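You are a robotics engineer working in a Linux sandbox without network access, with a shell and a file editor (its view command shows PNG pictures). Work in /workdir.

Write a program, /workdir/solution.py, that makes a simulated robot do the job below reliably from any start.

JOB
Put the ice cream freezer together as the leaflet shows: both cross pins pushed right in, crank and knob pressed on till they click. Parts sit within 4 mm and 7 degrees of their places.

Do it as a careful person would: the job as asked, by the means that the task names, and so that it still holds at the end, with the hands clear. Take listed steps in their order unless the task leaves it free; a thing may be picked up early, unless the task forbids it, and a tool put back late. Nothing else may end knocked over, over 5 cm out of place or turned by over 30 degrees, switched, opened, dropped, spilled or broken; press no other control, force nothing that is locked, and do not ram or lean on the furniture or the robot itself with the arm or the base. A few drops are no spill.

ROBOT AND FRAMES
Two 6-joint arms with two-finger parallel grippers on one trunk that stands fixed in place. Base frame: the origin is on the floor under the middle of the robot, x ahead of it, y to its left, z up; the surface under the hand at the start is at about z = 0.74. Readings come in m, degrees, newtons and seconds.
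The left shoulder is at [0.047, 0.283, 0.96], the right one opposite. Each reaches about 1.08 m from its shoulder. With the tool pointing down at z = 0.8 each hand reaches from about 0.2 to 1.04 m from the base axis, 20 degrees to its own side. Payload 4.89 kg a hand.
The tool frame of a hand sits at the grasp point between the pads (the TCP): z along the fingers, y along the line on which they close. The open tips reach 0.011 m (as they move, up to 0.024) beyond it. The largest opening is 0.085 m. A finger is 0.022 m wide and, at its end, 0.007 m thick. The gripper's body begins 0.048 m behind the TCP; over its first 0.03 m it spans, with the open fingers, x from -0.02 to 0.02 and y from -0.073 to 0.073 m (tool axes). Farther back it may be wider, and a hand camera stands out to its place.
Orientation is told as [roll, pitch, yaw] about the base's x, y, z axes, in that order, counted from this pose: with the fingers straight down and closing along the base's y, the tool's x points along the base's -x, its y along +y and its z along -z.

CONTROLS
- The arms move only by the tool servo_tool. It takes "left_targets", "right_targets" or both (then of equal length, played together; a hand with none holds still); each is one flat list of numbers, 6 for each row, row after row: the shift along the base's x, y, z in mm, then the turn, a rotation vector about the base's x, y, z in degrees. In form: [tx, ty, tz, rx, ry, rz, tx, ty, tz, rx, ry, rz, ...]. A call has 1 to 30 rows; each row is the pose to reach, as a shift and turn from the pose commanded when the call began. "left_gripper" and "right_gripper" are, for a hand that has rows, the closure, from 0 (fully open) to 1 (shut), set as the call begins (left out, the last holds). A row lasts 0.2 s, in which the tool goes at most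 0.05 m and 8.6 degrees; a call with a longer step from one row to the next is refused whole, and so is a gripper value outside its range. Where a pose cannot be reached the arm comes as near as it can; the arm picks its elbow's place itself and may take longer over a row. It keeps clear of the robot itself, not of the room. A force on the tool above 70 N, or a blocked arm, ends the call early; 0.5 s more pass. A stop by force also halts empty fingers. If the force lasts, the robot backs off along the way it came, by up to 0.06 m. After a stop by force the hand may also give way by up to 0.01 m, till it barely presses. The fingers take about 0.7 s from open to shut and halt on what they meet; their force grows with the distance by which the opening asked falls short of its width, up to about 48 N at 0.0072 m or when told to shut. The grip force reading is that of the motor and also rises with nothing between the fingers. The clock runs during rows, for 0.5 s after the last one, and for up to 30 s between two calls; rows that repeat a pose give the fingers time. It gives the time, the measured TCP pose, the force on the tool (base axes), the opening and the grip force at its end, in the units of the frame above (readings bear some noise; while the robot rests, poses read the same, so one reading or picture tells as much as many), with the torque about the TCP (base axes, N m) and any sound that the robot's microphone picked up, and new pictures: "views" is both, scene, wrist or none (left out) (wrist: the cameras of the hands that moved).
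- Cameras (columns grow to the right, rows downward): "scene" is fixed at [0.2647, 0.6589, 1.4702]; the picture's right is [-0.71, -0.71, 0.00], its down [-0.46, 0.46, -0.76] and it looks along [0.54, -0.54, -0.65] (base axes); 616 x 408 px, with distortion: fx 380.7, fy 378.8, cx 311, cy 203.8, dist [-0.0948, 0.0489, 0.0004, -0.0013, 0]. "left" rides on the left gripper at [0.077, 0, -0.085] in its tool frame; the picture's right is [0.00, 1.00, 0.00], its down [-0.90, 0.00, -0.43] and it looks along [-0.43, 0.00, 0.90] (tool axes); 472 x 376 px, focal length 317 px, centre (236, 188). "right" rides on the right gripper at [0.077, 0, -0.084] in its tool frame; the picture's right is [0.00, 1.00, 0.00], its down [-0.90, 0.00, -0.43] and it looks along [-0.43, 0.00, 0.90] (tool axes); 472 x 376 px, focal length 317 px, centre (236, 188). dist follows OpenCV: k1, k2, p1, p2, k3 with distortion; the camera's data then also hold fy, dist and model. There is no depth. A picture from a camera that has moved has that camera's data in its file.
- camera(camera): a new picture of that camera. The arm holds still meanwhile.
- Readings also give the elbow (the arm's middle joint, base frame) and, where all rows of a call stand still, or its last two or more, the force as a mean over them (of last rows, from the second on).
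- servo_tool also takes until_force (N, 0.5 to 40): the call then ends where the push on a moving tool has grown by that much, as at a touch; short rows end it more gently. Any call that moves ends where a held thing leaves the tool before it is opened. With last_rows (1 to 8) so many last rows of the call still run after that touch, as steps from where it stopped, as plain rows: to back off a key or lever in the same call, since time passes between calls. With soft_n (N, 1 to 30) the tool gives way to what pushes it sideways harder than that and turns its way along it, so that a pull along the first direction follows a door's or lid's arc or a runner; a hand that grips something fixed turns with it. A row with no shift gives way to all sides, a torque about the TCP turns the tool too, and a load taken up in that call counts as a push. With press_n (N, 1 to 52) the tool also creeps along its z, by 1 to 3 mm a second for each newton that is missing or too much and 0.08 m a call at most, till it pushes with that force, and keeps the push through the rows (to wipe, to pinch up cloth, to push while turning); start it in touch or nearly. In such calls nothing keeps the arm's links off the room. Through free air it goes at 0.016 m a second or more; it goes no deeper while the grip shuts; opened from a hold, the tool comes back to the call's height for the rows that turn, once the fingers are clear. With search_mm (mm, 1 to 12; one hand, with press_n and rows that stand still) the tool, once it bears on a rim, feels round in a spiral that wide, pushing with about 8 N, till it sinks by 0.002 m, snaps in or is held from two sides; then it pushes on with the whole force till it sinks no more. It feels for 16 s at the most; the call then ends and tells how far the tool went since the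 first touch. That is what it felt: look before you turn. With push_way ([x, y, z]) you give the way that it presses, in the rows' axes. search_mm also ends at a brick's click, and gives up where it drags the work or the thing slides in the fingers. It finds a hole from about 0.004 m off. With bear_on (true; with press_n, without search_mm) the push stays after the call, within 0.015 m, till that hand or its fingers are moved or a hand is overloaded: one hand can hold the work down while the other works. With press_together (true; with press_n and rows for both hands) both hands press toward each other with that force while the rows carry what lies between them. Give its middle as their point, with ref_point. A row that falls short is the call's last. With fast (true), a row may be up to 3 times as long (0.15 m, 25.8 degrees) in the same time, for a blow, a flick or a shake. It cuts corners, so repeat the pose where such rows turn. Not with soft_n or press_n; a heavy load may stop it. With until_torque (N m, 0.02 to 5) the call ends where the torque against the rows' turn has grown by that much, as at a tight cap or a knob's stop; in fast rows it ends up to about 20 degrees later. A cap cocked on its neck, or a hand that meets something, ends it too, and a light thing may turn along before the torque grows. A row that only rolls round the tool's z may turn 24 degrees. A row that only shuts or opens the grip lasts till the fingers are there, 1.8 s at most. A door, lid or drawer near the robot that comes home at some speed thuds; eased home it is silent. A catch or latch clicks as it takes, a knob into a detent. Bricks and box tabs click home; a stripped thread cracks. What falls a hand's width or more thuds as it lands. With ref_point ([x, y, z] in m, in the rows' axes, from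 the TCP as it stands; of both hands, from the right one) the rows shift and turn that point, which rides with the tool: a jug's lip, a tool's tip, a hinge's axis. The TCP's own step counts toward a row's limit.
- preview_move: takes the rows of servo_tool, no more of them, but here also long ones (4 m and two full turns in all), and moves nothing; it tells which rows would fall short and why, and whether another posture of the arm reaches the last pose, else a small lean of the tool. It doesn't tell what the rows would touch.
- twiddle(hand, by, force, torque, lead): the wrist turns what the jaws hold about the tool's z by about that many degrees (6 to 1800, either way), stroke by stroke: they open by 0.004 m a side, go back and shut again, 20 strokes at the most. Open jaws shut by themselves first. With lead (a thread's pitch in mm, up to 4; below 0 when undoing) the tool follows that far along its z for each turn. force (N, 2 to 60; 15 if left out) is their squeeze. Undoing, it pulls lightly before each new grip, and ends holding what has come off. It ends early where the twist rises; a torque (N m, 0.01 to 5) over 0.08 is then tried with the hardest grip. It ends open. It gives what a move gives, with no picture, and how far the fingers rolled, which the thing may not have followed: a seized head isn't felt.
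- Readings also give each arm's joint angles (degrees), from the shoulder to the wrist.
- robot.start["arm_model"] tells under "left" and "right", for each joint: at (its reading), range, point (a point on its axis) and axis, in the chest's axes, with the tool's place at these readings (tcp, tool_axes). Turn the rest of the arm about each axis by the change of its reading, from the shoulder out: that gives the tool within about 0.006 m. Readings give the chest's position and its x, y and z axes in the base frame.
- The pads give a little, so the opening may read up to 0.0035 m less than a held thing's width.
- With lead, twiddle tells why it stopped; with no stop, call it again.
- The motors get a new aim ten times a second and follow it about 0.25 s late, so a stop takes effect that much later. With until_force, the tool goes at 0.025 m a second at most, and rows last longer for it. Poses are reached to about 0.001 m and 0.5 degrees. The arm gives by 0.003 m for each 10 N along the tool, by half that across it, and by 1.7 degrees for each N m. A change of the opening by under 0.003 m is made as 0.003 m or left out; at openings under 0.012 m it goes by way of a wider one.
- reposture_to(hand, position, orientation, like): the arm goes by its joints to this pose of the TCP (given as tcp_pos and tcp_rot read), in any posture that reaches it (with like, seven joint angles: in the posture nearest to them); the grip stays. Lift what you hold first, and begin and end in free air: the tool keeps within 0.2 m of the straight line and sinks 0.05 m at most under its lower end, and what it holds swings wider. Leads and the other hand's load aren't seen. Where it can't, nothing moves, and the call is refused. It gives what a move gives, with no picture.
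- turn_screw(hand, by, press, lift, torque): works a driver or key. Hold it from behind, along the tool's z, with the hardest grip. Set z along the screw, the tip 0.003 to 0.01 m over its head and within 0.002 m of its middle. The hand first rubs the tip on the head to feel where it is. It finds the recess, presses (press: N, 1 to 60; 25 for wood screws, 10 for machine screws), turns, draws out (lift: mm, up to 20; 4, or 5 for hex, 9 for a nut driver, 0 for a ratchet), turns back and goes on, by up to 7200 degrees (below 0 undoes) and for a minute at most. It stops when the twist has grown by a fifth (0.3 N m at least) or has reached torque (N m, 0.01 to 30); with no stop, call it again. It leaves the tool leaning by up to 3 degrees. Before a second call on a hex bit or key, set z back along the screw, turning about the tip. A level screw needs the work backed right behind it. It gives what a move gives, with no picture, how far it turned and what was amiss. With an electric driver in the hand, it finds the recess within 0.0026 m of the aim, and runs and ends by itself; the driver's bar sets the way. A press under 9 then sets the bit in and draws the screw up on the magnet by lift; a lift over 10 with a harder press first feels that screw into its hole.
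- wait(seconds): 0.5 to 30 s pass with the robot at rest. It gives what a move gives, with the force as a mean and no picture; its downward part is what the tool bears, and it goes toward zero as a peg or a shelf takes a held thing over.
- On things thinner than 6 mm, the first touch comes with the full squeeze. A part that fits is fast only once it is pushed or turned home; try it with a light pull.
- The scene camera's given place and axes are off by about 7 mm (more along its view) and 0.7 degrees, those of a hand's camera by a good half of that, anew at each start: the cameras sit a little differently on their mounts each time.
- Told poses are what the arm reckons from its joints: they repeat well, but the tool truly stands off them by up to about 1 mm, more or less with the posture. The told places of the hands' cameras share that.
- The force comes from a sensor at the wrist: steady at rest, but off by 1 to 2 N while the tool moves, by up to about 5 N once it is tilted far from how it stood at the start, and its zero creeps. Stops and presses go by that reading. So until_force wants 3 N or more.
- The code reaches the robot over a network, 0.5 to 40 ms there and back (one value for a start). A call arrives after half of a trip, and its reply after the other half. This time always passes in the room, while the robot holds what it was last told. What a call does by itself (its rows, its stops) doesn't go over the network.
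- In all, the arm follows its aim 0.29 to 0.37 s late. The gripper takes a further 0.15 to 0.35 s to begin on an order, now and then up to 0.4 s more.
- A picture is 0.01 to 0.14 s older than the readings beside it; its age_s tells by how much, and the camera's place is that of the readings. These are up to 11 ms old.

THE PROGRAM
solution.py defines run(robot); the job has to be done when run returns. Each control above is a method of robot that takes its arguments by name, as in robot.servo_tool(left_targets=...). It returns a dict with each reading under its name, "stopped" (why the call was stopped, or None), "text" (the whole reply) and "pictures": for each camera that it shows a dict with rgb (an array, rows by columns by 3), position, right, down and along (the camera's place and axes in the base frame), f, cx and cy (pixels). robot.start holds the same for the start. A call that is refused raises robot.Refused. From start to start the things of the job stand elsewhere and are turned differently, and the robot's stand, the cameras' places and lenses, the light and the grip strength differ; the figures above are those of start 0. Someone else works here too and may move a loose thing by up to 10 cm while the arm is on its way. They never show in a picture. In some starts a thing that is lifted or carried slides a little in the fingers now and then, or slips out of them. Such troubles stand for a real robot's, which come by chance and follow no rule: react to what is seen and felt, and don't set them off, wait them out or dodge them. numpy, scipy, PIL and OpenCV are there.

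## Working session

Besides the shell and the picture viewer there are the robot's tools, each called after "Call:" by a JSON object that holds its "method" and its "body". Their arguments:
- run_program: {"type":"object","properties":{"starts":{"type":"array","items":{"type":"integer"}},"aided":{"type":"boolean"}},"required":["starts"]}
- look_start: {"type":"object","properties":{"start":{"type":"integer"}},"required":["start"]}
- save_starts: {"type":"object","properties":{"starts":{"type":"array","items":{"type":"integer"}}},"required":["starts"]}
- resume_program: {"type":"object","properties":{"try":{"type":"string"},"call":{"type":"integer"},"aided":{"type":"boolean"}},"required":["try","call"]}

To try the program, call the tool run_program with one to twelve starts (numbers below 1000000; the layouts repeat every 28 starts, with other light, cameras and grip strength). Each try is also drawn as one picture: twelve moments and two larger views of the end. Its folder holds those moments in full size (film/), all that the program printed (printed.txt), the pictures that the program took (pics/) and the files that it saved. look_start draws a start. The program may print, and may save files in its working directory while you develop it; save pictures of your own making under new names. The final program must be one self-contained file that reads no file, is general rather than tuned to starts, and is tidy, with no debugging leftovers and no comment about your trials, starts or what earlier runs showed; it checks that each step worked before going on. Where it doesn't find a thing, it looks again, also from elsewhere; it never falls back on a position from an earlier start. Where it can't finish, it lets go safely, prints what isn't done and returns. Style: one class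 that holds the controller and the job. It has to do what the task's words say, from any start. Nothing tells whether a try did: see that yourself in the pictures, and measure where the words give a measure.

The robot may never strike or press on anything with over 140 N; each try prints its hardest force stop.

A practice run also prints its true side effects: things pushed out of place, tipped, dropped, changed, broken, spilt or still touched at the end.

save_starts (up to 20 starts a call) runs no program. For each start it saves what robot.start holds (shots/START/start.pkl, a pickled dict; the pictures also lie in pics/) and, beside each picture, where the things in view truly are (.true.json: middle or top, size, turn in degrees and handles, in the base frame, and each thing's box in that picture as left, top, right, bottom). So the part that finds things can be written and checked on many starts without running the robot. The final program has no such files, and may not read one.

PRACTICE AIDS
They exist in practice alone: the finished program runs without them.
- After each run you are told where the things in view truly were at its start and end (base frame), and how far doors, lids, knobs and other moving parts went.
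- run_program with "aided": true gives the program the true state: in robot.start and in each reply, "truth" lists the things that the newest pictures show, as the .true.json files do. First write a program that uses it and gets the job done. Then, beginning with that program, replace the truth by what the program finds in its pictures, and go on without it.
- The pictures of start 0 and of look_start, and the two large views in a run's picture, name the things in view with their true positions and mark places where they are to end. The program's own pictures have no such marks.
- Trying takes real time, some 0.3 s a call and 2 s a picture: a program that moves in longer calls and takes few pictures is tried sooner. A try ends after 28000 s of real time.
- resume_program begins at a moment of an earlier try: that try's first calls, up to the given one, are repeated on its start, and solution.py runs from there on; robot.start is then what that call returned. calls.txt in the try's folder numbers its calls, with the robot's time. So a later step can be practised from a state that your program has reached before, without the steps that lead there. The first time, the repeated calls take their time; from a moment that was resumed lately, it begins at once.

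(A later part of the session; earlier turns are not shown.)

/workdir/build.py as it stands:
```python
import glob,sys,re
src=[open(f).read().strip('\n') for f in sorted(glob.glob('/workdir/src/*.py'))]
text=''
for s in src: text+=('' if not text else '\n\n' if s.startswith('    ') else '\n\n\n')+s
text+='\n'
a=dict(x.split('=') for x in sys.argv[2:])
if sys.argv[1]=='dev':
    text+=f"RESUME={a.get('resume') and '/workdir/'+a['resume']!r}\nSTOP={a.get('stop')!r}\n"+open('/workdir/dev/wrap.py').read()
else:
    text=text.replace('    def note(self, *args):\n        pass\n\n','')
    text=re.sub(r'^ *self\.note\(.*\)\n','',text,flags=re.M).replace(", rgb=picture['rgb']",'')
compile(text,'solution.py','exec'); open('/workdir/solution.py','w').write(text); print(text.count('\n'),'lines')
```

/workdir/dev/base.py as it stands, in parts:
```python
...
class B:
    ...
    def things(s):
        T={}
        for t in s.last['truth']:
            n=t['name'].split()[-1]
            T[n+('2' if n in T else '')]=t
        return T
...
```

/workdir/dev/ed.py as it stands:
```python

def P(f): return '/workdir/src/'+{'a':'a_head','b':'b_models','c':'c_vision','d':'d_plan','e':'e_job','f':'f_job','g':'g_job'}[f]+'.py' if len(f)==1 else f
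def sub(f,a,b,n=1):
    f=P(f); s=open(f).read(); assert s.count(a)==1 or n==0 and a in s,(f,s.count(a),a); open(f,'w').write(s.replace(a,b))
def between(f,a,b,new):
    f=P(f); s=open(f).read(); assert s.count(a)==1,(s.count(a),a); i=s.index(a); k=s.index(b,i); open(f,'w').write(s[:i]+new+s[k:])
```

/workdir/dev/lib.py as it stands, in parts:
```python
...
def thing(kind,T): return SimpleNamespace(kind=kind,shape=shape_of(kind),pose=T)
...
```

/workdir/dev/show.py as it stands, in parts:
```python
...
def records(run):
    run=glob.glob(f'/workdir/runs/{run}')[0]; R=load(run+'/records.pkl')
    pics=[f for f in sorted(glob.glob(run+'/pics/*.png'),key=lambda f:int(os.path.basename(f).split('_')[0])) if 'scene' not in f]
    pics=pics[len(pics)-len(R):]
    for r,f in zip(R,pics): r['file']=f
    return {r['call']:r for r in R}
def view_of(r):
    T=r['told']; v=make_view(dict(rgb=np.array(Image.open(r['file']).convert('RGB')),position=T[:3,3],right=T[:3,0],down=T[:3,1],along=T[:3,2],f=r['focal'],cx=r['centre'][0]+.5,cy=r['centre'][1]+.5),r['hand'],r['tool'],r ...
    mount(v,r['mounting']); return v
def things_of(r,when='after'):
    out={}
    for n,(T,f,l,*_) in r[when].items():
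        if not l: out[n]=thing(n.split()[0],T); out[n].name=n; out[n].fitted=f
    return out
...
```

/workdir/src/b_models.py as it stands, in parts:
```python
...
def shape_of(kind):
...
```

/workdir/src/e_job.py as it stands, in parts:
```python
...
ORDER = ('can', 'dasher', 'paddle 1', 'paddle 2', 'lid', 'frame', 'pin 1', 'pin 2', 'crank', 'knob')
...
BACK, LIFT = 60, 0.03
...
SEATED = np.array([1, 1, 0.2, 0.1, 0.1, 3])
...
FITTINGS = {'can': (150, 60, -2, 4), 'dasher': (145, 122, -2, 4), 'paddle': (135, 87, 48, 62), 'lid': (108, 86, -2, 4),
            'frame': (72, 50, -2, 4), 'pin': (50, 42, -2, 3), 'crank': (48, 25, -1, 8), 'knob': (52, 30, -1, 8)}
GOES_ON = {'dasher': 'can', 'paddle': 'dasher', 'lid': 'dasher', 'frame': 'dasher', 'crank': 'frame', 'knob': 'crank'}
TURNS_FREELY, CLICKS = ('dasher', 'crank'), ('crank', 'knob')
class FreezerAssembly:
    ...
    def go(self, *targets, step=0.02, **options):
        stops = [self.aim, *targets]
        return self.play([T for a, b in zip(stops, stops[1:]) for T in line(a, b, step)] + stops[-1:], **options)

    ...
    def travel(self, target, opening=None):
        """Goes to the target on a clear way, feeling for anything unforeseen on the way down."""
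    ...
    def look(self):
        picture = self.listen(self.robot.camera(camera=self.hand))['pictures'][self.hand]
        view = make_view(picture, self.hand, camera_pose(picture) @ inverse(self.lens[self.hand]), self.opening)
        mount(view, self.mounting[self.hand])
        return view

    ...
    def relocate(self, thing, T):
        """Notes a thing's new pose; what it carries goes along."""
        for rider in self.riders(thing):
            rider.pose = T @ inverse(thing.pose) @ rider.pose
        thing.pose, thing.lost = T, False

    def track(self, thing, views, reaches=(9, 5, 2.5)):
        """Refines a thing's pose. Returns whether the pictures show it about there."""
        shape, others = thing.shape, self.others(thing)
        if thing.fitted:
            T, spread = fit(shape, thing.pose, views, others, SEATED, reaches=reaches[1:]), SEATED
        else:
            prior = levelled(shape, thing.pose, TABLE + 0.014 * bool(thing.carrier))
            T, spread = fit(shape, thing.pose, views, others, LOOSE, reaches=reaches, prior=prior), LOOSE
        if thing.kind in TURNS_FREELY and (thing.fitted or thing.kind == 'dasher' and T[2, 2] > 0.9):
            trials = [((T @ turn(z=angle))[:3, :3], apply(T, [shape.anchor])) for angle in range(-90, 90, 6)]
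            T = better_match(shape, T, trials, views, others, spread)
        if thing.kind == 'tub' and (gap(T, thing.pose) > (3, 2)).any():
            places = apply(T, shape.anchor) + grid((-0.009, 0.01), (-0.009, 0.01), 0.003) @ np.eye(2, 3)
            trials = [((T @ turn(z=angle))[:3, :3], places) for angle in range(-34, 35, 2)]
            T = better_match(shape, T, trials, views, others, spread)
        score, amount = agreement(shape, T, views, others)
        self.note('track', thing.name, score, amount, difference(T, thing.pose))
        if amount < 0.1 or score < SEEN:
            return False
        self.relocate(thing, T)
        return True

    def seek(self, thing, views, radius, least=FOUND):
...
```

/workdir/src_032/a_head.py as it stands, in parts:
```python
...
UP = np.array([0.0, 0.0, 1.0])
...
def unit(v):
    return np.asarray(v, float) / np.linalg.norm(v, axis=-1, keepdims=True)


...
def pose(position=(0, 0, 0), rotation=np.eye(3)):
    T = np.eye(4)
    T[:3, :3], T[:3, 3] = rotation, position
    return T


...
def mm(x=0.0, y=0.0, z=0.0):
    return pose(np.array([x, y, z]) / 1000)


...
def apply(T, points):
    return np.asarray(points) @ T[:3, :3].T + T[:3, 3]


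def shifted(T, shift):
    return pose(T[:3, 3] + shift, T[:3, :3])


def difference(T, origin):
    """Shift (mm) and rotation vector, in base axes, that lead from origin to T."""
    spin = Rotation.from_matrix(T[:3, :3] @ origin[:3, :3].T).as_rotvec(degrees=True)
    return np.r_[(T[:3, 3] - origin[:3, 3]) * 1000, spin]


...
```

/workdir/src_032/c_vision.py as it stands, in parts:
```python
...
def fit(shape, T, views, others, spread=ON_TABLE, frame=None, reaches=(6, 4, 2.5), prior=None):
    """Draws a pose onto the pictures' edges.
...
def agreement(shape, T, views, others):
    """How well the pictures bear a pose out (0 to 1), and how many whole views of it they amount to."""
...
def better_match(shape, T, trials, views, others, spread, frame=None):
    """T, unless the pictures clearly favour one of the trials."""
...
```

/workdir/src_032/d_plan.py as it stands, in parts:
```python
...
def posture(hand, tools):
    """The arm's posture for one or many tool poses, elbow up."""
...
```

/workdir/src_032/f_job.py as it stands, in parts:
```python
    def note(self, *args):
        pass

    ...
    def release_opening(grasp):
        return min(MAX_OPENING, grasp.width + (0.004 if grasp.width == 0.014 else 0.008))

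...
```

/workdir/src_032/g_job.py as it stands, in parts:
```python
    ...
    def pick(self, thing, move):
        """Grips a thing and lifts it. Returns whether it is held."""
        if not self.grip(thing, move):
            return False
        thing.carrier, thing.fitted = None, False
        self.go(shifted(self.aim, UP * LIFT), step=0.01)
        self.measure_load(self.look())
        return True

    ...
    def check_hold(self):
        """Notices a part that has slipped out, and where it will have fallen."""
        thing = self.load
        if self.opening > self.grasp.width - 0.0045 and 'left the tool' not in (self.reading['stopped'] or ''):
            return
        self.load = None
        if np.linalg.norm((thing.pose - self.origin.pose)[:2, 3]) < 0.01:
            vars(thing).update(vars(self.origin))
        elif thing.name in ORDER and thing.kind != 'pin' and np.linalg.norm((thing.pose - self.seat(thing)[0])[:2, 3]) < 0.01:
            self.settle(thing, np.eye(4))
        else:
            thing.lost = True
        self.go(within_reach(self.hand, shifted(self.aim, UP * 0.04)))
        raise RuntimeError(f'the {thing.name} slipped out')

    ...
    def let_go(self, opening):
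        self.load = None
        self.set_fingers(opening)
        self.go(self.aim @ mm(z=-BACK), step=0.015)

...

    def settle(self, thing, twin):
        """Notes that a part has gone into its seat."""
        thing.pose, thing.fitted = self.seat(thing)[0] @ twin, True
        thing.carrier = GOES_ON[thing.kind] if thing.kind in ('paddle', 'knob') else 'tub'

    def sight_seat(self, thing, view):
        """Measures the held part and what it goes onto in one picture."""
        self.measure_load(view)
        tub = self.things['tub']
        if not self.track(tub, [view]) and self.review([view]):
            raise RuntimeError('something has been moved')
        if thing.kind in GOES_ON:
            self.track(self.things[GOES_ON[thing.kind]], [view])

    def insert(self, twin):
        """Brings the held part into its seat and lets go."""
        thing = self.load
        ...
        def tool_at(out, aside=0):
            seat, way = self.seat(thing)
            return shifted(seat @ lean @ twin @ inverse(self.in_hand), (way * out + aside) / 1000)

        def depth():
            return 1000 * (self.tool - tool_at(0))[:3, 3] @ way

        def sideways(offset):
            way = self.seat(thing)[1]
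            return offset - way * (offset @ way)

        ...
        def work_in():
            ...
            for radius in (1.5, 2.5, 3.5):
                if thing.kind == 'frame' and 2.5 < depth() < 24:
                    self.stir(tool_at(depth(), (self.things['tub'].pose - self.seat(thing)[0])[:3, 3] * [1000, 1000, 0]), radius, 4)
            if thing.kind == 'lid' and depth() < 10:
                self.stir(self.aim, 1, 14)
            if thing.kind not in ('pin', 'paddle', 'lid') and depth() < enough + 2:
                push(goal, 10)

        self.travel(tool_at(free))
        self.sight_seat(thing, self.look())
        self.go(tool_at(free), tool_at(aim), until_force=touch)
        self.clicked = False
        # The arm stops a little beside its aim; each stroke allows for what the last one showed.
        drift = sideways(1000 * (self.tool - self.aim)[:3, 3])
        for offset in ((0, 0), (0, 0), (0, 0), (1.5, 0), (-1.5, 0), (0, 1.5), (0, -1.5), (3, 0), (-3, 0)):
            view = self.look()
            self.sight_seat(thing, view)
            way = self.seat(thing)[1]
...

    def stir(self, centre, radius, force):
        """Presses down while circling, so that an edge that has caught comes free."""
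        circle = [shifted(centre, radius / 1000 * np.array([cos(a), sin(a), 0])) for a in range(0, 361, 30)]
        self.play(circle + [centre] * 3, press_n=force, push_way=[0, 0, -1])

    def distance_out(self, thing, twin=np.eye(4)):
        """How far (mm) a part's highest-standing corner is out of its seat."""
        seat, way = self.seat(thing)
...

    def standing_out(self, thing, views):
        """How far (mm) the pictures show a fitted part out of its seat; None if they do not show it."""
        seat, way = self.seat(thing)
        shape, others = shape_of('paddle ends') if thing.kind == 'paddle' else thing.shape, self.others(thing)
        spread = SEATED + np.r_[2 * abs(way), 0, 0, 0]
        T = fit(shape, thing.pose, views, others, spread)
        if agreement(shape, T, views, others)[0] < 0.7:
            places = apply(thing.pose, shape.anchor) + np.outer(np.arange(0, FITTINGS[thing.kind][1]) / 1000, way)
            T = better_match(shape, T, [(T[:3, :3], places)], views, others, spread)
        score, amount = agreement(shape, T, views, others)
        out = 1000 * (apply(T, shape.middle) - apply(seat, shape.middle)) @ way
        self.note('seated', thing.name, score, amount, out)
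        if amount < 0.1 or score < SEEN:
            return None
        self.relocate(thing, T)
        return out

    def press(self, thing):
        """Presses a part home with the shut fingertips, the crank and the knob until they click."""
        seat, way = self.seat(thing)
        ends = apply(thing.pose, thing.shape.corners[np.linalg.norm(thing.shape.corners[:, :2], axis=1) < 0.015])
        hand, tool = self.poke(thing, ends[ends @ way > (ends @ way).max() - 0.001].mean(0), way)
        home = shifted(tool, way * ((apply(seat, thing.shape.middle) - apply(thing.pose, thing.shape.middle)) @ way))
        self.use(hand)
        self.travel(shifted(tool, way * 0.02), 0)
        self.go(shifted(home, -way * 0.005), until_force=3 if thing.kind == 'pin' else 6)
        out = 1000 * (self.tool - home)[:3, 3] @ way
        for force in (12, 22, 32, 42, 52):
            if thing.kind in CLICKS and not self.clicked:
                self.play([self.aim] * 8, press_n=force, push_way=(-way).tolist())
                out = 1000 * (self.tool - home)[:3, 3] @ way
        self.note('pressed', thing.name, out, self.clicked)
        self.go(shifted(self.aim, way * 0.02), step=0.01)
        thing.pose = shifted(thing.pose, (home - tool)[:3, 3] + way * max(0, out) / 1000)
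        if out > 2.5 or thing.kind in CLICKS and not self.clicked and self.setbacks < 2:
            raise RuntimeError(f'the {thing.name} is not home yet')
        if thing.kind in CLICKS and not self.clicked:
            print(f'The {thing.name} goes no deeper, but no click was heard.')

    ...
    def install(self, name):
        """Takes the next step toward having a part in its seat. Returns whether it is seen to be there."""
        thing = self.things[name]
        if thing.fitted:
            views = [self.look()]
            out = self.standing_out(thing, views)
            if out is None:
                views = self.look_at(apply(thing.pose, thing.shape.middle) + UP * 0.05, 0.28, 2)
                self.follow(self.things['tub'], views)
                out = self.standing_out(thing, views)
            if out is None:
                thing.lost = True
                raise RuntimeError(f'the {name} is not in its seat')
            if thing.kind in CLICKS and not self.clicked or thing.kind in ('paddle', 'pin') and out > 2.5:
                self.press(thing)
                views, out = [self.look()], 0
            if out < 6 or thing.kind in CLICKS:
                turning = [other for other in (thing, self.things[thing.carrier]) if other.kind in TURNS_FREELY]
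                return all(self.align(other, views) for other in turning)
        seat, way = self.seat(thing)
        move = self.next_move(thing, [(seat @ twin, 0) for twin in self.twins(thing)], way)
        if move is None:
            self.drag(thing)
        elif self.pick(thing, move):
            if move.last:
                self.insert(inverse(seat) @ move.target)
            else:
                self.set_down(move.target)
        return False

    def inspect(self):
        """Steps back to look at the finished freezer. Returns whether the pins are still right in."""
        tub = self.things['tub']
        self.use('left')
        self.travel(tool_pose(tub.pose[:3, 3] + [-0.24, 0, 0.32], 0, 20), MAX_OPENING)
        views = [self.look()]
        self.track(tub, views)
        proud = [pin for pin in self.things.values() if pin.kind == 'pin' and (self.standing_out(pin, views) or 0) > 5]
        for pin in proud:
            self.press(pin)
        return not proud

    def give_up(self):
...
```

```bash
cd /workdir && awk '/===== install pin 1/{f=1} f' runs/034_start76/log.txt | head -80 | cut -c1-200
```

```text
205 ===== install pin 1 call 205 cpu 63.50
205 plan pin 1 0 1.26 right <791 -246 768 lean0 yaw6> <723 102 925 lean0 yaw-0>
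   [206] r12 g0.00 p 791.3 -246.4 993.3 r 0 -0 6 F -0 0 -0 w84.8  
   [207] r2 u12 g0.00 p 791.2 -246.1 928.3 r 0 -0 6 F -0 -0 0 w84.8  
208 track pin 1 0.84 0.92 [1.1 -1.1 -0.6 0.0 0.0 -3.1] | err [-0.3 0.2 -6.7] y89 t165 z740
   [209] r1 g0.59 p 792.2 -246.4 928.3 r 0 -0 2 F -0 -0 0 w34.8  
   [210] r3 u12 g0.59 p 792.1 -245.9 827.3 r 0 -0 2 F 0 0 0 w34.8  
211 track pin 1 0.85 0.93 [-0.3 -0.7 0.0 -0.0 0.0 -2.6] | err [-0.3 -0.1 -6.6] y89 t165 z740
211 track pin 1 0.86 1.86 [-0.2 -0.1 0.0 -0.0 -0.0 -0.4] | err [-0.6 -0.1 -6.6] y89 t165 z740
   [212] r6 u5 p 791.5 -245.8 767.0 r 0 -0 -0 F 0 0 1 w34.8  
   [213] r4 g1.00 p 791.5 -245.9 767.1 r 0 -0 -0 F 0 -0 1 w16.8  
213 closed 16.80 16.60
214 gripped 0.67 [-0.8 0.1 -0.0 -0.0 -0.0 0.4]
   [215] r5  p 791.5 -246.0 797.4 r 0 -0 -0 F 0 0 -1 w16.8  
216 load pin 1 0.62 0.86 [1.1 -0.1 2.0 0.2 -11.9 -0.6] | err [-1.5 -0.2 -3.4] y89 t165 z770
   [217] r20  p 676.6 102.5 992.3 r -0 12 -0 F -0 -0 -1 w16.8  
   [218] r3 u12 p 676.8 102.3 922.5 r -0 12 -0 F -1 -0 -0 w16.8  
219 load pin 1 0.92 1.00 [0.2 -0.0 0.1 -0.0 -2.5 0.1] | err [-0.8 -0.4 0.5] y89 t177 z896
219 track tub 0.86 0.28 [0.0 -1.2 0.1 0.1 0.1 -0.1] | err [0.5 -1.2 -0.1] y-90 t0 z740
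   [220] r3 u3 p 685.4 100.1 922.6 r 0 14 -0 F -1 -0 -1 w16.8  
221 load pin 1 0.99 | err [-0.5 -0.3 1.5] y89 t180 z897
221 track tub 0.86 0.27 [0.7 -0.1 0.0 -0.1 -0.2 -0.1] | err [0.7 -1.1 -0.1] y-90 t0 z740
   [222] r2 u3 p 685.6 101.1 923.0 r 0 14 -0 F -1 -0 -0 w16.8  
   [223] r7 u3 s1 p 695.8 101.1 922.9 r 0 14 -0 F -1 -0 -0 w16.8  
   [224] r8 u3 s1 p 700.5 101.3 922.7 r 0 14 -0 F -1 0 0 w16.4 TOUCH 
   [225] r7 u3 s1 p 714.4 100.8 922.7 r 0 14 -0 F -0 0 1 w16.4 TOUCH 
   [226] r5 u3 s1 p 717.0 100.9 922.9 r 0 14 0 F -0 0 -0 w16.4 TOUCH 
227 load pin 1 1.00 | err [-0.6 -0.6 0.3] y90 t178 z896
227 track tub 0.92 0.30 [-0.1 -0.2 -0.1 -0.1 0.1 0.1] | err [0.8 -1.0 -0.1] y-90 t0 z740
227 insert pin 1 10.49
   [228] r5  p 686.9 100.7 922.6 r 0 14 -0 F -0 -0 -0 w16.4  
229 load pin 1 0.95 | err [-0.2 -0.8 0.2] y90 t178 z896
229 track tub 0.86 0.27 [-0.4 0.5 0.1 0.2 0.0 -0.1] | err [0.6 -1.0 -0.1] y-90 t0 z740
   [230] r2 u3 p 686.9 101.7 922.4 r 0 14 -0 F -1 -0 -0 w16.4  
   [231] r6 u3 s1 p 695.5 101.6 922.2 r 0 14 -0 F -0 -1 -0 w16.4  
   [232] r8 u3 s1 p 706.9 101.2 922.0 r 0 14 -0 F -0 -0 -0 w16.4 TOUCH 
   [233] r6 u3 s1 p 712.4 101.0 921.9 r 0 14 0 F -1 0 -0 w16.4 TOUCH 
   [234] r5 u3 s1 p 714.8 101.4 921.9 r 0 14 -0 F -1 0 0 w16.4 TOUCH 
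235 load pin 1 0.97 | err [-0.2 -0.1 0.3] y90 t177 z896
235 track tub 0.94 0.30 [0.4 -0.6 -0.1 -0.2 -0.2 -0.0] | err [0.5 -1.1 -0.1] y-90 t0 z740
235 insert pin 1 12.98
   [236] r4  p 685.5 101.6 921.8 r 0 14 -0 F -0 0 -0 w16.4  
237 load pin 1 0.91 0.98 [0.2 -0.0 -0.5 -0.0 -2.0 0.5] | err [-0.1 -0.9 0.1] y90 t177 z895
237 track tub 0.86 0.28 [0.1 0.3 -0.0 0.1 0.1 0.3] | err [0.8 -1.1 -0.2] y-90 t0 z740
   [238] r2 u3 p 684.6 100.3 922.7 r -0 16 -1 F -0 -0 -0 w16.4  
   [239] r7 u3 s1 p 696.2 100.9 922.8 r -0 16 -1 F -1 0 -0 w16.4  
   [240] r8 u3 s1 p 720.6 100.5 922.6 r -0 16 -1 F -1 1 1 w16.4 TOUCH {'right hand out of reach, approached as far as the arm can': 'row 6 (row 6: joint 3 at its end (1 is at the shoulder); short by 0
   [241] r3 u3 s1 p 722.2 100.5 922.8 r 0 16 -0 F -2 2 -0 w16.4  {'right hand out of reach, approached as far as the arm can': 'row 1 (row 1: joint 3 at its end (1 is at the shoulder); short by 0.002 
241 !!!! RuntimeError('the arm fell short')
   [242] r15  p 729.1 -254.9 993.1 r -1 16 29 F -1 1 -11 w16.4  
   [243] r7 u12 p 729.0 -255.5 993.6 r -1 16 29 F -1 -1 -8 w16.4 TOUCH 
   [244] r2  p 727.2 -254.4 994.2 r 0 16 30 F 0 -0 -6 w16.4  
245 track pin 2 0.10 0.92 [-2.1 -3.1 -0.2 -0.0 -0.0 9.9] | err [0.7 11.5 0.5] y-155 t0 z740
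245 track pin 2 0.11 1.02 [-0.6 -4.2 -0.2 0.0 -0.0 20.0] | err [0.7 11.5 0.5] y-155 t0 z740
245 seek pin 2 0.00 None
   [246] r18  p 744.6 -224.8 996.2 r 0 17 -90 F -0 -0 0 w16.8  
   [247] r7 u12 p 745.1 -225.0 997.2 r 1 17 -90 F -0 1 -4 w16.4 TOUCH 
   [248] r2  p 744.1 -225.1 997.2 r -0 16 -90 F 0 -1 3 w16.4  
249 track crank 0.28 0.91 [3.6 -0.1 0.3 0.0 -0.1 -3.4] | err [2.5 0.8 0.4] y-86 t87 z738
249 track crank 0.22 0.99 [7.8 1.7 0.3 0.0 -0.1 0.1] | err [2.5 0.8 0.4] y-86 t87 z738
249 seek crank 0.28 <845 -299 753 lean90 yaw16>
249 track knob 0.12 1.00 [-3.3 0.8 -0.0 0.0 -0.1 -4.0] | err [0.2 0.1 1.1] y17 t84 z737
249 track knob 0.16 1.02 [-18.9 -4.8 -0.0 0.0 -0.1 8.2] | err [0.2 0.1 1.1] y17 t84 z737
249 seek knob 0.64 <687 -169 751 lean85 yaw121>
   [250] r18  p 718.3 -259.2 993.9 r -0 16 29 F 1 -1 -2 w16.8  
   [251] r7 u12 p 718.0 -259.8 986.9 r -0 17 29 F -0 -2 -5 w16.4 TOUCH 
   [252] r2  p 716.5 -259.5 995.1 r 0 16 30 F -0 1 -12 w16.4  
253 track knob 0.34 1.01 [8.3 -1.3 0.0 0.0 -0.0 -12.5] | err [14.3 110.4 1.1] y17 t84 z737
253 track knob 0.28 1.00 [8.4 -2.3 0.0 0.0 -0.0 12.2] | err [14.3 110.4 1.1] y17 t84 z737
253 seek knob 0.59 <702 -279 751 lean85 yaw-153>
   [254] r5  p 764.6 -240.1 996.5 r -0 17 0 F -2 -0 -9 w16.4  
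   [255] r7 u12 p 765.2 -240.3 995.7 r -0 16 -0 F -1 -0 -8 w16.4 TOUCH 
   [256] r2  p 764.4 -240.3 996.2 r 0 16 -0 F -1 -1 -6 w16.4  
257 track tub 0.09 0.30 [-0.6 -1.0 0.2 0.1 0.1 0.9] | err [4.8 231.9 -21.2] y-123 t65 z690
257 track tub 0.08 0.32 [-0.1 -3.2 0.2 0.1 0.1 2.0] | err [4.8 231.9 -21.2] y-123 t65 z690
257 seek tub 0.20 <760 -99 740 lean1 yaw-34>
   [258] r5  p 767.7 -249.7 996.9 r -0 16 30 F 1 -2 -3 w16.4  
   [259] r7 u12 p 767.0 -250.1 990.1 r -0 16 29 F 0 -2 -4 w16.4 TOUCH 
   [260] r2  p 766.6 -249.8 995.1 r 0 17 30 F -1 -1 -7 w16.4  
   [262] r9  p 766.2 -229.9 994.7 r 1 16 -30 F -1 -2 -3 w16.8  
```

```bash
cd /workdir/dev && python m.py 034_start75:174r 034_start75:174 034_start75:182r 034_start75:191r crop="paddle 2:220" sc=2 cols=2; cat m.py | head -40
```

```text
# m.py run:call[r|b] ... [crop=name:size sc= cols=]
from show import *
o=dict(x.split('=') for x in sys.argv[1:] if '=' in x); ims=[]
for a in [x for x in sys.argv[1:] if '=' not in x]:
    run,c,*cr=a.split(':'); R=records(run); mode='raw' if c.endswith('r') else 'before' if c.endswith('b') else 'after'
    r=R[int(c.rstrip('rb'))]; v=view_of(r); th=things_of(r,'after' if mode=='raw' else mode); crop=None; L=list(th.values())
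    if cr or 'crop' in o:
        n,size=cr or o['crop'].split(':'); n=n.replace('_',' '); L.sort(key=lambda t:t.name!=n); crop=(int(size),int(size))
    ims.append(overlay(v,L,float(o.get('sc',1.2)),crop,float(o.get('gamma',0.8)),mode!='raw'))
montage(ims,min(len(ims),int(o.get('cols',3))))
```

View /workdir/dev/v.png

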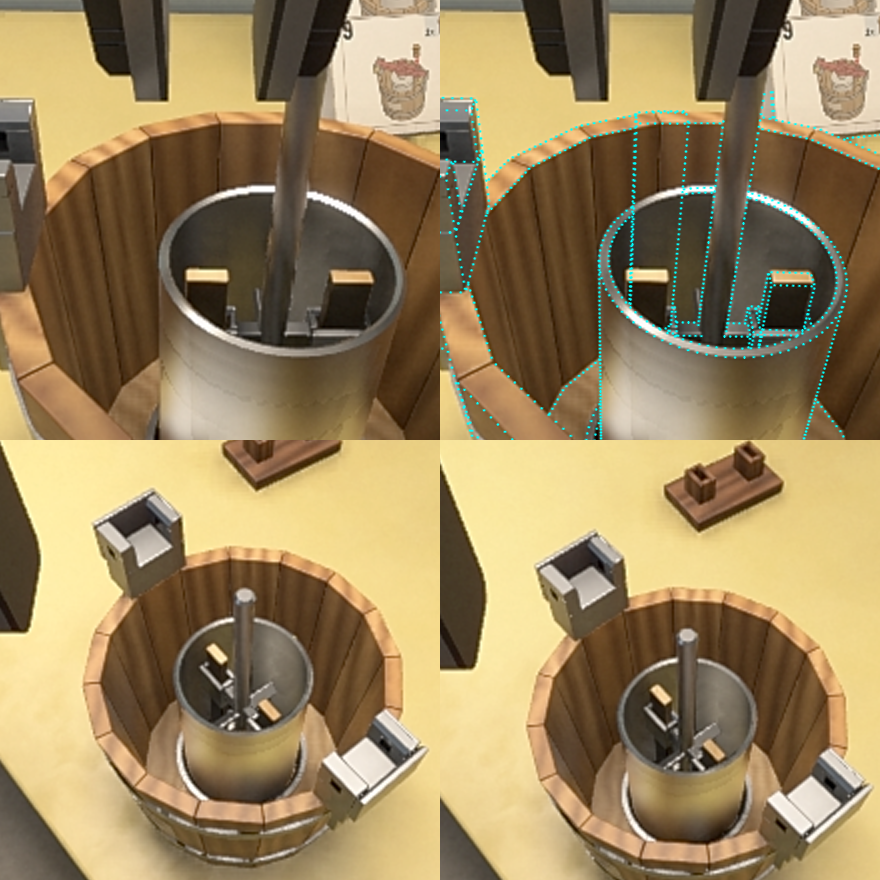

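```bash
cd /workdir && grep -E " seated paddle" runs/0[1-3]*/log.txt | awk '{for(i=1;i<=NF;i++) if($i=="|"){ if($(i-1)>2.5||$(i-3)<0.5) print; break}}' | cut -c1-130 | grep -v 034_start75 | head -20; grep -hE " seated paddle" runs/0[23]*/log.txt | awk '{printf "%s ", $5}' | tr ' ' '\n' | sort -n | awk '{a[NR]=$1} END{print NR, a[int(NR*.02)+1], a[int(NR*.1)], a[int(NR*.25)], a[int(NR*.5)]}'; cat dev/show.py | head -50
```

```text
runs/028_start48/log.txt:300 seated paddle 1 0.84 0.50 23.69 | err [-2.9 1.6 23.9] y-92 t180 z763
109 0.60 0.68 0.90 1.00
# show.py RUN call [call...] [after|before|raw] [crop=NAME:size] [sc=2] [cols=2] : overlays
from lib import *
def records(run):
    run=glob.glob(f'/workdir/runs/{run}')[0]; R=load(run+'/records.pkl')
    pics=[f for f in sorted(glob.glob(run+'/pics/*.png'),key=lambda f:int(os.path.basename(f).split('_')[0])) if 'scene' not in f]
    pics=pics[len(pics)-len(R):]
    for r,f in zip(R,pics): r['file']=f
    return {r['call']:r for r in R}
def view_of(r):
    T=r['told']; v=make_view(dict(rgb=np.array(Image.open(r['file']).convert('RGB')),position=T[:3,3],right=T[:3,0],down=T[:3,1],along=T[:3,2],f=r['focal'],cx=r['centre'][0]+.5,cy=r['centre'][1]+.5),r['hand'],r['tool'],r['opening'])
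    mount(v,r['mounting']); return v
def things_of(r,when='after'):
    out={}
    for n,(T,f,l,*_) in r[when].items():
        if not l: out[n]=thing(n.split()[0],T); out[n].name=n; out[n].fitted=f
    return out
if __name__=='__main__':
    R=records(sys.argv[1]); o=dict(x.split('=') for x in sys.argv[2:] if '=' in x); ims=[]
    for c in [x for x in sys.argv[2:] if '=' not in x]:
        mode='raw' if c.endswith('r') else 'before' if c.endswith('b') else 'after'
        r=R[int(c.rstrip('rb'))]; v=view_of(r); th=things_of(r,'after' if mode=='raw' else mode); crop=None; L=list(th.values())
        if 'crop' in o:
            n,size=o['crop'].replace('_',' ').split(':'); L.sort(key=lambda t:t.name!=n); crop=(int(size),int(size))
        ims.append(overlay(v,L,float(o.get('sc',1.4)),crop,float(o.get('gamma',0.8)),mode!='raw'))
    montage(ims,min(len(ims),int(o.get('cols',2))))
```

```bash
cd /workdir/dev && cat > pd.py <<'E'
from show import *
import re
cases=[('034_start75',174,'paddle 2'),('034_start75',182,'paddle 2'),('034_start75',191,'paddle 2'),('028_start48',300,'paddle 1')]
for run in sorted(glob.glob('/workdir/runs/03[24]_*')):
    for l in open(run+'/log.txt'):
        m=re.match(r'(\d+) seated (paddle \d) (\S+)',l)
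        if m and float(m[3])<0.75 and 'start75' not in run: cases.append((os.path.basename(run),int(m[1]),m[2]))
for run,c,name in cases:
    r=records(run)[c]; v=view_of(r); th=things_of(r,'after'); t=th[name]; oth=[o for o in th.values() if o is not t]
    side=-1 if name.endswith('1') else 1
    seat=th['dasher'].pose@mm(23.2*side,0,5)
    s=[]
    for shape in (shape_of('paddle ends'),t.shape):
        sp=SEATED+np.r_[0,0,2,0,0,0]
        T=fit(shape_of('paddle ends'),seat,[v],oth,sp)
        s+= [agreement(shape,T,[v],oth), agreement(shape,t.pose,[v],oth)]
    print(run,c,name,np.round(s,2).tolist(), difference(T,seat).round(1))
E
python pd.py
```

```text
Traceback (most recent call last):
  File "/workdir/dev/pd.py", line 14, in <module>
    sp=SEATED+np.r_[0,0,2,0,0,0]
       ^^^^^^
NameError: name 'SEATED' is not defined
```

```bash
cd /workdir/dev && head -20 lib.py; sed -i 's/sp=SEATED+np.r_\[0,0,2,0,0,0\]/sp=np.array([1,1,2.2,.1,.1,3])/' pd.py && python pd.py
```

```text
import pickle,time,sys,glob,os
for _f in sorted(glob.glob('/workdir/src/[a-d]_*.py')): exec(compile(open(_f).read(),_f,'exec'))
from PIL import Image
np.set_printoptions(precision=3,suppress=True,linewidth=170)
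def load(f): return pickle.load(open(f,'rb'))
def mkview(d):
    v=make_view(d['pic'],d['hand'],pose(*d['pose']),d.get('width',0.0853)); mount(v,np.eye(4)); return v
def truth(D):
    T={}
    for d in D:
        for t in d['truth']: T[t['name'].split()[-1],tuple(t['centre'])]=t
    return T
def truepose(kind,t):
    c=np.array(t['centre']); y=t['yaw']
    if kind=='pin': R=turn(z=y+180)@turn(x=90); return [shifted(R,np.r_[c[:2],0.7483]-R[:3,2]*0.009)]
    if kind=='crank':
        if t['tilt']<5: R=turn(z=y); return [shifted(R,np.r_[(c-apply(R,[0.032,0,0]))[:2],0.74])]
        return [shifted(R,np.r_[(c-apply(R,[0.032,0,0.0165]))[:2],0.7527]) for R in (turn(z=y)@turn(y=1.5)@turn(x=a) for a in (90,-90))]
    if kind=='knob' and t['tilt']>5: return [None]
    if kind=='leaflet': R=turn(z=y); return [shifted(R,np.r_[(c-apply(R,[0,0.077,0]))[:2],0.74])]
034_start75 174 paddle 2 [[0.61, 0.5], [0.84, 0.5], [0.84, 0.28], [0.3, 0.73]] [-0.1  0.5 -0.4 -0.  -0.  -0.5]
034_start75 182 paddle 2 [[0.57, 0.62], [0.63, 0.89], [0.59, 0.62], [0.49, 0.72]] [-0.4  0.  -0.5  0.  -0.  -0.1]
034_start75 191 paddle 2 [[0.62, 0.61], [0.73, 0.94], [0.7, 0.61], [0.51, 0.98]] [-0.3  0.  -0.6  0.  -0.  -0.2]
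028_start48 300 paddle 1 [[0.4, 0.35], [0.84, 0.5], [0.72, 0.13], [0.32, 0.34]] [ 0.1 -0.6  0.8  0.   0.   0.2]
032_start66 129 paddle 2 [[0.7, 0.45], [0.69, 0.45], [0.79, 0.29], [0.81, 0.29]] [-0.4 -0.4 -0.9  0.  -0.  -0.1]
034_start68 219 paddle 1 [[0.61, 0.96], [0.63, 0.99], [0.8, 0.69], [0.74, 0.7]] [-0.1  0.3 -0.2 -0.   0.   1.7]
034_start69 172 paddle 2 [[0.62, 0.67], [0.62, 0.67], [0.74, 0.46], [0.78, 0.46]] [-0.1 -0.1  0.   0.   0.  -0.4]
034_start76 154 paddle 2 [[0.73, 0.45], [0.72, 0.45], [0.98, 0.28], [0.93, 0.28]] [-0.   0.  -0.3 -0.   0.   0.3]
```

```bash
cd /workdir && for d in runs/03[234]_*; do echo "$(basename $d): $(grep -E ' insert pin' $d/log.txt | awk '{printf "%s:%s ", $4,$5}') | $(grep -E ' (seated|pressed) pin' $d/log.txt | awk '{printf "%s%s:%s ", substr($2,1,1),$4,($2=="seated")?$7:$5}')"; done; awk '/===== install pin 2/{f=1} f' runs/034_start68/log.txt | head -64 | grep -v "track tub" | cut -c1-130
```

```text
032_start59:  | 
032_start60: 1:0.74 2:1.98  | s1:1.97 s2:1.26 s1:1.02 s2:3.34 
032_start61: 1:1.22 2:1.98  | s1:1.76 s2:2.63 p2:-0.44 s1:2.28 s2:2.11 
032_start62: 1:0.47 2:1.11  | s1:0.88 s2:-1.02 s1:1.61 s2:2.57 
032_start63: 1:34.65 1:34.88 1:1.33 2:1.39  | s1:0.61 s2:2.35 s1:1.78 s2:3.17 
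032_start64: 1:0.42 2:-1.07  | s1:1.51 s2:-1.13 s1:1.01 s2:1.76 
032_start65: 1:1.21 2:0.49  | s1:1.56 s2:0.12 s1:2.68 s2:2.12 
032_start66: 1:-0.59 2:0.17  | s1:-0.68 s2:0.94 
032_start67: 1:0.84 2:-0.18  | s1:1.65 s2:1.74 s1:1.72 s2:2.10 
033_start59: 1:0.03 2:-0.14  | s1:0.96 s2:0.30 s1:1.29 s2:1.33 
034_start68: 1:0.56 2:38.95 2:39.37 2:38.75 2:38.44 2:3.38 2:34.67 2:35.70 2:34.70 2:39.41 2:0.70  | s1:0.44 s2:0.88 s1:2.10 s2:1.35 
034_start69: 1:0.66 2:1.30  | s1:1.88 s2:1.93 s1:1.96 s2:2.38 
034_start70: 1:1.30 2:1.51  | s1:1.78 s2:2.12 s1:1.73 s2:2.36 
034_start71: 1:-0.10 2:-0.46  | s1:1.00 s2:2.18 s1:1.64 s2:1.63 
034_start72: 1:0.97 2:-0.17  | s1:1.62 s2:-0.57 s1:1.81 s2:1.56 
034_start73: 1:-0.50 2:0.44  | s1:0.87 s2:0.99 s1:1.11 s2:1.77 
034_start74: 1:0.50 2:1.01  | s1:1.10 s2:1.57 s1:1.08 s2:2.03 
034_start75:  | 
034_start76: 1:10.49 1:12.98  | 
311 ===== install pin 2 call 311 cpu 77.65
311 plan pin 2 0 2.92 right <772 -279 767 lean10 yaw1> <680 -126 925 lean10 yaw179>
   [312] r23 g0.00 p 771.2 -241.5 984.9 r 0 9 22 F -2 0 -1 w85.3  
   [313] r3  p 782.5 -279.7 984.8 r 0 10 1 F -1 0 -0 w85.3  
   [314] r2 u12 g0.00 p 782.9 -279.5 926.5 r 0 10 1 F -2 0 -0 w85.3  
315 track pin 2 0.99 1.00 [-0.3 0.7 -0.4 -0.0 0.1 0.5] | err [0.0 0.2 0.3] y91 t0 z740
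   [316] r1 g0.59 p 782.7 -278.4 926.3 r 0 10 1 F -2 0 -0 w34.8  
   [317] r3 u12 g0.59 p 782.4 -278.6 826.4 r 0 10 1 F -1 0 -0 w34.8  
318 track pin 2 1.00 1.00 [-0.3 0.3 0.0 -0.0 0.0 -0.4] | err [-0.3 0.4 0.3] y91 t0 z740
318 track pin 2 1.00 2.00 [0.1 -0.1 -0.0 0.0 -0.0 0.1] | err [-0.3 0.3 0.3] y91 t0 z740
   [319] r5 u5 p 771.9 -278.6 767.6 r 0 10 1 F -2 1 -1 w34.8  
   [320] r4 g1.00 p 772.0 -278.6 767.5 r 0 10 1 F -2 1 -1 w16.5  
320 closed 16.50 16.60
321 gripped 0.95 [0.1 0.2 0.1 0.1 0.0 -0.4]
   [322] r5  p 771.8 -278.6 796.9 r 0 10 1 F -2 -0 -1 w16.5  
323 load pin 2 0.82 0.95 [-0.2 0.0 0.5 -0.0 0.4 0.5] | err [-0.7 0.7 0.1] y91 t0 z769
   [324] r29  p 641.5 -133.3 964.3 r 0 10 158 F -0 1 -1 w16.5  
   [325] r3  p 629.8 -125.0 964.2 r 0 10 179 F -0 1 -1 w16.5  
   [326] r2 u12 p 630.0 -125.5 924.7 r 0 10 179 F -0 1 -1 w16.5  
327 load pin 2 0.95 | err [0.8 -0.8 1.9] y-91 t3 z895
   [328] r3 u3 p 638.1 -125.8 925.0 r 0 10 179 F -2 1 -1 w16.5  
329 load pin 2 0.95 | err [1.0 -0.2 2.0] y-91 t3 z895
   [330] r2 u3 p 638.0 -124.3 924.5 r 0 10 179 F -1 0 -1 w16.5  
   [331] r6 u3 s1 p 641.2 -124.9 924.3 r 0 10 179 F -1 2 -1 w16.5 TOUCH 
332 load pin 2 0.95 | err [0.9 -1.0 1.7] y-91 t3 z894
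332 insert pin 2 38.95
   [333] r2  p 639.6 -124.7 924.0 r 0 10 179 F -1 2 -0 w16.5  
334 load pin 2 0.95 | err [1.1 -0.1 1.7] y-91 t3 z894
   [335] r2 u3 p 638.4 -126.4 924.5 r 0 9 180 F -1 1 -1 w16.5  
   [336] r7 u3 s1 p 642.6 -126.1 924.7 r 0 9 180 F -0 1 -1 w16.5 TOUCH 
337 load pin 2 0.95 | err [1.2 -0.6 1.9] y-90 t3 z894
337 insert pin 2 39.37
   [338] r2  p 641.2 -126.3 924.3 r 0 9 180 F -1 0 -2 w16.5  
339 load pin 2 0.95 | err [0.7 -0.5 1.5] y-90 t3 z894
   [340] r2 u3 p 641.2 -127.9 924.0 r 0 9 -180 F 0 1 -1 w16.5  
   [341] r6 u3 s1 p 644.3 -127.9 923.8 r 0 9 -180 F -0 2 -1 w16.5 TOUCH 
342 load pin 2 0.95 | err [0.7 -0.9 2.2] y-90 t3 z893
342 insert pin 2 38.75
   [343] r2  p 641.9 -127.4 923.8 r 0 9 -180 F -1 1 -0 w16.5  
344 load pin 2 0.95 | err [0.6 -0.5 1.9] y-90 t3 z893
   [345] r2 u3 p 642.2 -128.9 923.6 r 0 9 -180 F -1 1 -1 w16.5  
   [346] r6 u3 s1 p 645.3 -128.9 923.3 r 0 9 -180 F -1 1 -0 w16.5 TOUCH 
347 load pin 2 0.95 | err [1.1 -0.9 2.4] y-89 t3 z893
347 insert pin 2 38.44
   [348] r2  p 643.1 -128.5 923.3 r 0 9 -179 F -1 1 0 w16.5  
349 load pin 2 0.95 | err [0.7 -1.3 2.3] y-89 t3 z892
   [350] r2 u3 p 642.8 -128.8 926.9 r 0 9 -179 F -1 2 0 w16.5  
   [351] r7 u3 s1 p 652.1 -128.9 927.5 r 0 9 -179 F -1 1 0 w16.5  
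   [352] r8 u3 s1 p 674.5 -128.2 927.3 r 0 9 -179 F -1 1 -1 w16.5 TOUCH 
   [353] r4 u3 s1 p 678.0 -128.6 927.0 r 0 9 -179 F -2 -1 -0 w16.5 TOUCH 
   [354] r3 u3 s1 p 682.7 -129.1 926.8 r 0 9 -179 F -1 -2 0 w16.5 TOUCH 
355 load pin 2 0.59 0.77 [-0.0 0.0 -0.3 0.0 -2.6 -0.1] | err [1.1 -1.1 1.4] y-89 t2 z897
355 insert pin 2 3.38
```

```bash
cd /workdir/dev && python - <<'E'
from ed import *
sub('e', "'pin': (50, 42, -2, 3)", "'pin': (50, 42, -2, 15)")
sub('g', """        thing.carrier, thing.fitted = None, False
        self.go(shifted(self.aim, UP * LIFT), step=0.01)
""", """        lift = 0.04 * self.seat(thing)[1] if thing.fitted else LIFT * UP
        thing.carrier, thing.fitted = None, False
        self.go(shifted(self.aim, lift), step=0.01)
""")
between('g', "        self.travel(tool_at(free))\n", "    def stir(", '''        def stroke(offset, drift):
            """Returns by how much (mm) the part missed the spot aimed at; None if it is in."""
            view = self.look()
            self.sight_seat(thing, view)
            if posture(self.hand, tool_at(0)).span > 0.81:
                raise RuntimeError(f'as it is held now, the {thing.name} does not reach its seat')
            across = unit(np.cross(way, view.camera[:3, 2]))
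            aside = np.array(offset) @ [np.cross(across, way), across]
            self.go(tool_at(aim, aside - drift), until_force=touch)
            work_in()
            self.sight_seat(thing, self.look())
            self.note('insert', thing.name, self.distance_out(thing, twin))
            if self.distance_out(thing, twin) < enough:
                return None
            lead = thing.shape.corners[(apply(thing.pose, thing.shape.corners) @ way).argmin()]
            return sideways(1000 * (apply(thing.pose, lead) - apply(self.seat(thing)[0] @ twin, lead)) - aside)

        def draw_back(to):
            self.go(shifted(self.aim, way * max(0, to - depth()) / 1000), step=0.01)

        self.travel(tool_at(free))
        self.sight_seat(thing, self.look())
        way, self.clicked = self.seat(thing)[1], False
        try:
            self.go(tool_at(free), tool_at(aim), until_force=touch)
            # The arm stops a little beside its aim; each stroke allows for what the last one showed.
            drift = sideways(1000 * (self.tool - self.aim)[:3, 3])
            for offset in ((0, 0), (0, 0), (0, 0), (1.5, 0), (-1.5, 0), (0, 1.5), (0, -1.5), (3, 0), (-3, 0)):
                miss = stroke(offset, drift)
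                if miss is None:
                    self.settle(thing, twin)
                    self.let_go(self.release_opening(self.grasp))
                    return
                drift = np.clip(drift + 0.7 * miss, -2, 2)
                draw_back(aim)
            raise RuntimeError(f'the {thing.name} does not go in')
        finally:
            if self.load:
                draw_back(free)

''')
sub('g', """        def sideways(offset):
            way = self.seat(thing)[1]
""", """        def sideways(offset):
""")
sub('g', """            T = better_match(shape, T, [(T[:3, :3], places)], views, others, spread)
        score, amount = agreement(shape, T, views, others)
""", """            raised = better_match(shape, T, [(T[:3, :3], places)], views, others, spread)
            T = max(T, raised, key=lambda guess: agreement(thing.shape, guess, views, others)[0])
        score, amount = max(agreement(model, T, views, others) for model in (shape, thing.shape))
""")
sub('g', """        if out > 2.5 or thing.kind in CLICKS and not self.clicked and self.setbacks < 2:
            raise""", """        if thing.kind in CLICKS and (out > 2.5 or not self.clicked and self.setbacks < 2):
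            raise""")
sub('g', """                views, out = [self.look()], 0
            if out < 6 or thing.kind in CLICKS:
""", """                views, out = [self.look()], 0
                if thing.kind not in CLICKS:
                    self.track(self.things['tub'], views)
                    out = self.standing_out(thing, views) or 0
            if out < (4.5 if thing.kind == 'pin' else 6) or thing.kind in CLICKS:
""")
sub('g', """        proud = [pin for pin in self.things.values() if pin.kind == 'pin' and (self.standing_out(pin, views) or 0) > 5]
        for pin in proud:
            self.press(pin)
        return not proud
""", """        for pin in (self.things['pin 1'], self.things['pin 2']):
            if not pin.fitted or (self.standing_out(pin, views) or 0) > 5:
                self.install(pin.name)
                return False
        return True
""")
E
sed -n '/def insert/,/def stir/p' ../src/g_job.py | head -50; ls ../runs/034_start76/*.pkl ../runs/034_start75/*.pkl ../runs/034_start68/*.pkl
```

```text
    def insert(self, twin):
        """Brings the held part into its seat and lets go."""
        thing = self.load
        free, aim, goal, enough = FITTINGS[thing.kind]
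        touch = 3 if thing.kind == 'pin' else 4
        # A paddle leans a little outward, so that the finger passes the dasher's shaft.
        lean = turn(y=(-1.3 if thing.name.endswith('1') else 1.3) * (thing.kind == 'paddle'))

        def tool_at(out, aside=0):
            seat, way = self.seat(thing)
            return shifted(seat @ lean @ twin @ inverse(self.in_hand), (way * out + aside) / 1000)

        def depth():
            return 1000 * (self.tool - tool_at(0))[:3, 3] @ way

        def sideways(offset):
            return offset - way * (offset @ way)

        def push(to, force, step=0.005):
            return self.go(shifted(self.aim, way * (to - depth()) / 1000), step=step, until_force=force, soft_n=1)

        def work_in():
            if thing.kind == 'pin' and push(32, touch, 0.002):
                return
            for _ in range(3):
                if not push(goal, touch) or depth() < goal + 3 or thing.kind not in ('pin', 'paddle') and depth() > 20:
                    break
            for radius in (1.5, 2.5, 3.5):
                if thing.kind == 'frame' and 2.5 < depth() < 24:
                    self.stir(tool_at(depth(), (self.things['tub'].pose - self.seat(thing)[0])[:3, 3] * [1000, 1000, 0]), radius, 4)
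            if thing.kind == 'lid' and depth() < 10:
                self.stir(self.aim, 1, 14)
            if thing.kind not in ('pin', 'paddle', 'lid') and depth() < enough + 2:
                push(goal, 10)

        def stroke(offset, drift):
            """Returns by how much (mm) the part missed the spot aimed at; None if it is in."""
            view = self.look()
            self.sight_seat(thing, view)
            if posture(self.hand, tool_at(0)).span > 0.81:
                raise RuntimeError(f'as it is held now, the {thing.name} does not reach its seat')
            across = unit(np.cross(way, view.camera[:3, 2]))
            aside = np.array(offset) @ [np.cross(across, way), across]
            self.go(tool_at(aim, aside - drift), until_force=touch)
            work_in()
            self.sight_seat(thing, self.look())
            self.note('insert', thing.name, self.distance_out(thing, twin))
            if self.distance_out(thing, twin) < enough:
                return None
            lead = thing.shape.corners[(apply(thing.pose, thing.shape.corners) @ way).argmin()]
../runs/034_start68/records.pkl
../runs/034_start68/state_115.pkl
../runs/034_start68/state_137.pkl
../runs/034_start68/state_173.pkl
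../runs/034_start68/state_219.pkl
../runs/034_start68/state_24.pkl
../runs/034_start68/state_242.pkl
../runs/034_start68/state_264.pkl
../runs/034_start68/state_289.pkl
../runs/034_start68/state_311.pkl
../runs/034_start68/state_410.pkl
../runs/034_start68/state_457.pkl
../runs/034_start68/state_502.pkl
../runs/034_start75/records.pkl
../runs/034_start75/state_112.pkl
../runs/034_start75/state_133.pkl
../runs/034_start75/state_154.pkl
../runs/034_start75/state_24.pkl
../runs/034_start75/state_90.pkl
../runs/034_start76/records.pkl
../runs/034_start76/state_112.pkl
../runs/034_start76/state_133.pkl
../runs/034_start76/state_154.pkl
../runs/034_start76/state_176.pkl
../runs/034_start76/state_205.pkl
../runs/034_start76/state_24.pkl
../runs/034_start76/state_66.pkl
../runs/034_start76/state_88.pkl
```

```bash
cd /workdir/dev && python - <<'E'
from ed import *
between('g', "    def settle(", "    def sight_seat(", '''    def settle(self, thing, twin):
        """Notes that a part has gone into its seat; a pin stays as far out as it was left."""
        seat, way = self.seat(thing)
        out = self.distance_out(thing) if thing.kind == 'pin' else 0
        thing.pose, thing.fitted = shifted(seat @ twin, way * out / 1000), True
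        thing.carrier = GOES_ON[thing.kind] if thing.kind in ('paddle', 'knob') else 'tub'

    def at_seat(self, thing):
        """Whether a part that is let go here is caught by its seat."""
        if thing.name not in ORDER:
            return False
        seat, way = self.seat(thing)
        offset = (thing.pose - seat)[:3, 3]
        return np.linalg.norm(np.cross(offset, way)) < 0.01 and (thing.kind != 'pin' or offset @ way < 0.03)

''')
sub('g', """        elif thing.name in ORDER and thing.kind != 'pin' and np.linalg.norm((thing.pose - self.seat(thing)[0])[:2, 3]) < 0.01:
""", """        elif self.at_seat(thing):
""")
between('g', "        spread = SEATED + np.r_[2 * abs(way), 0, 0, 0]\n", "        self.note('seated'", '''        spread = SEATED + np.r_[2 * abs(way), 0, 0, 0]

        def out_at(T):
            return 1000 * (apply(T, shape.middle) - apply(seat, shape.middle)) @ way

        T = fit(shape, thing.pose, views, others, spread)
        if agreement(shape, T, views, others)[0] < 0.7:
            places = apply(T, shape.anchor) + np.outer(np.arange(FITTINGS[thing.kind][1]) - out_at(T), way) / 1000
            other = better_match(shape, T, [(T[:3, :3], places)], views, others, spread)
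            T = max(T, other, key=lambda guess: agreement(thing.shape, guess, views, others)[0])
        score, amount = max(agreement(model, T, views, others) for model in (shape, thing.shape))
''')
sub('g', "self.note('seated', thing.name, score, amount, out)", "self.note('seated', thing.name, score, amount, out_at(T))")
sub('g', """        self.relocate(thing, T)
        return out
""", """        self.relocate(thing, T)
        return out_at(T)
""")
E
cd .. && python build.py dev resume=runs/034_start76/state_205.pkl
```

```text
1946 lines
```

Call:
{"method": "resume_program", "body": {"try": "034_start76", "call": 205, "aided": true}}

```text
start 76: the program ran to its end; ended at 700 s after 169 calls; force stops 0; side effects: none; picture: runs/035_start76/film.png
truly, at the start (base frame, m): ice cream freezer tub middle [0.844, 0.001, 0.828], turned -113.0 degrees; cream can middle [0.694, 0.244, 0.798], turned -137.0 degrees; freezer dasher middle [0.872, 0.197, 0.831], turned -32.0 degrees; beech paddle middle [0.955, 0.309, 0.804], turned -63.0 degrees; beech paddle middle [1.005, 0.334, 0.804], turned -63.0 degrees; can lid middle [0.702, 0.389, 0.756], turned -122.0 degrees; crank frame middle [0.923, -0.287, 0.752], turned -86.0 degrees; cross pin middle [0.683, -0.072, 0.748], turned -176.0 degrees; cross pin middle [0.661, -0.147, 0.748], turned -79.0 degrees; freezer crank middle [0.835, -0.258, 0.752], turned -86.0 degrees; crank knob middle [0.655, -0.29, 0.753], turned 17.0 degrees
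truly, at the end (base frame, m): ice cream freezer tub middle [0.76, 0.012, 0.828], turned -90.0 degrees; cream can middle [0.761, 0.013, 0.812], turned -127.0 degrees; can lid middle [0.761, 0.013, 0.878], turned -163.0 degrees; crank frame middle [0.761, 0.013, 0.91], turned 90.0 degrees; cross pin middle [0.748, 0.1, 0.906], turned 90.0 degrees; cross pin middle [0.748, -0.076, 0.906], turned -89.0 degrees; freezer crank middle [0.761, -0.019, 0.939], turned -90.0 degrees; crank knob middle [0.76, -0.053, 0.954], turned -33.0 degrees
Trying again: as it is held now, the pin 1 does not reach its seat
The freezer is put together.
calls 374 pics 57 t 700 cpu 17 MB 162
```

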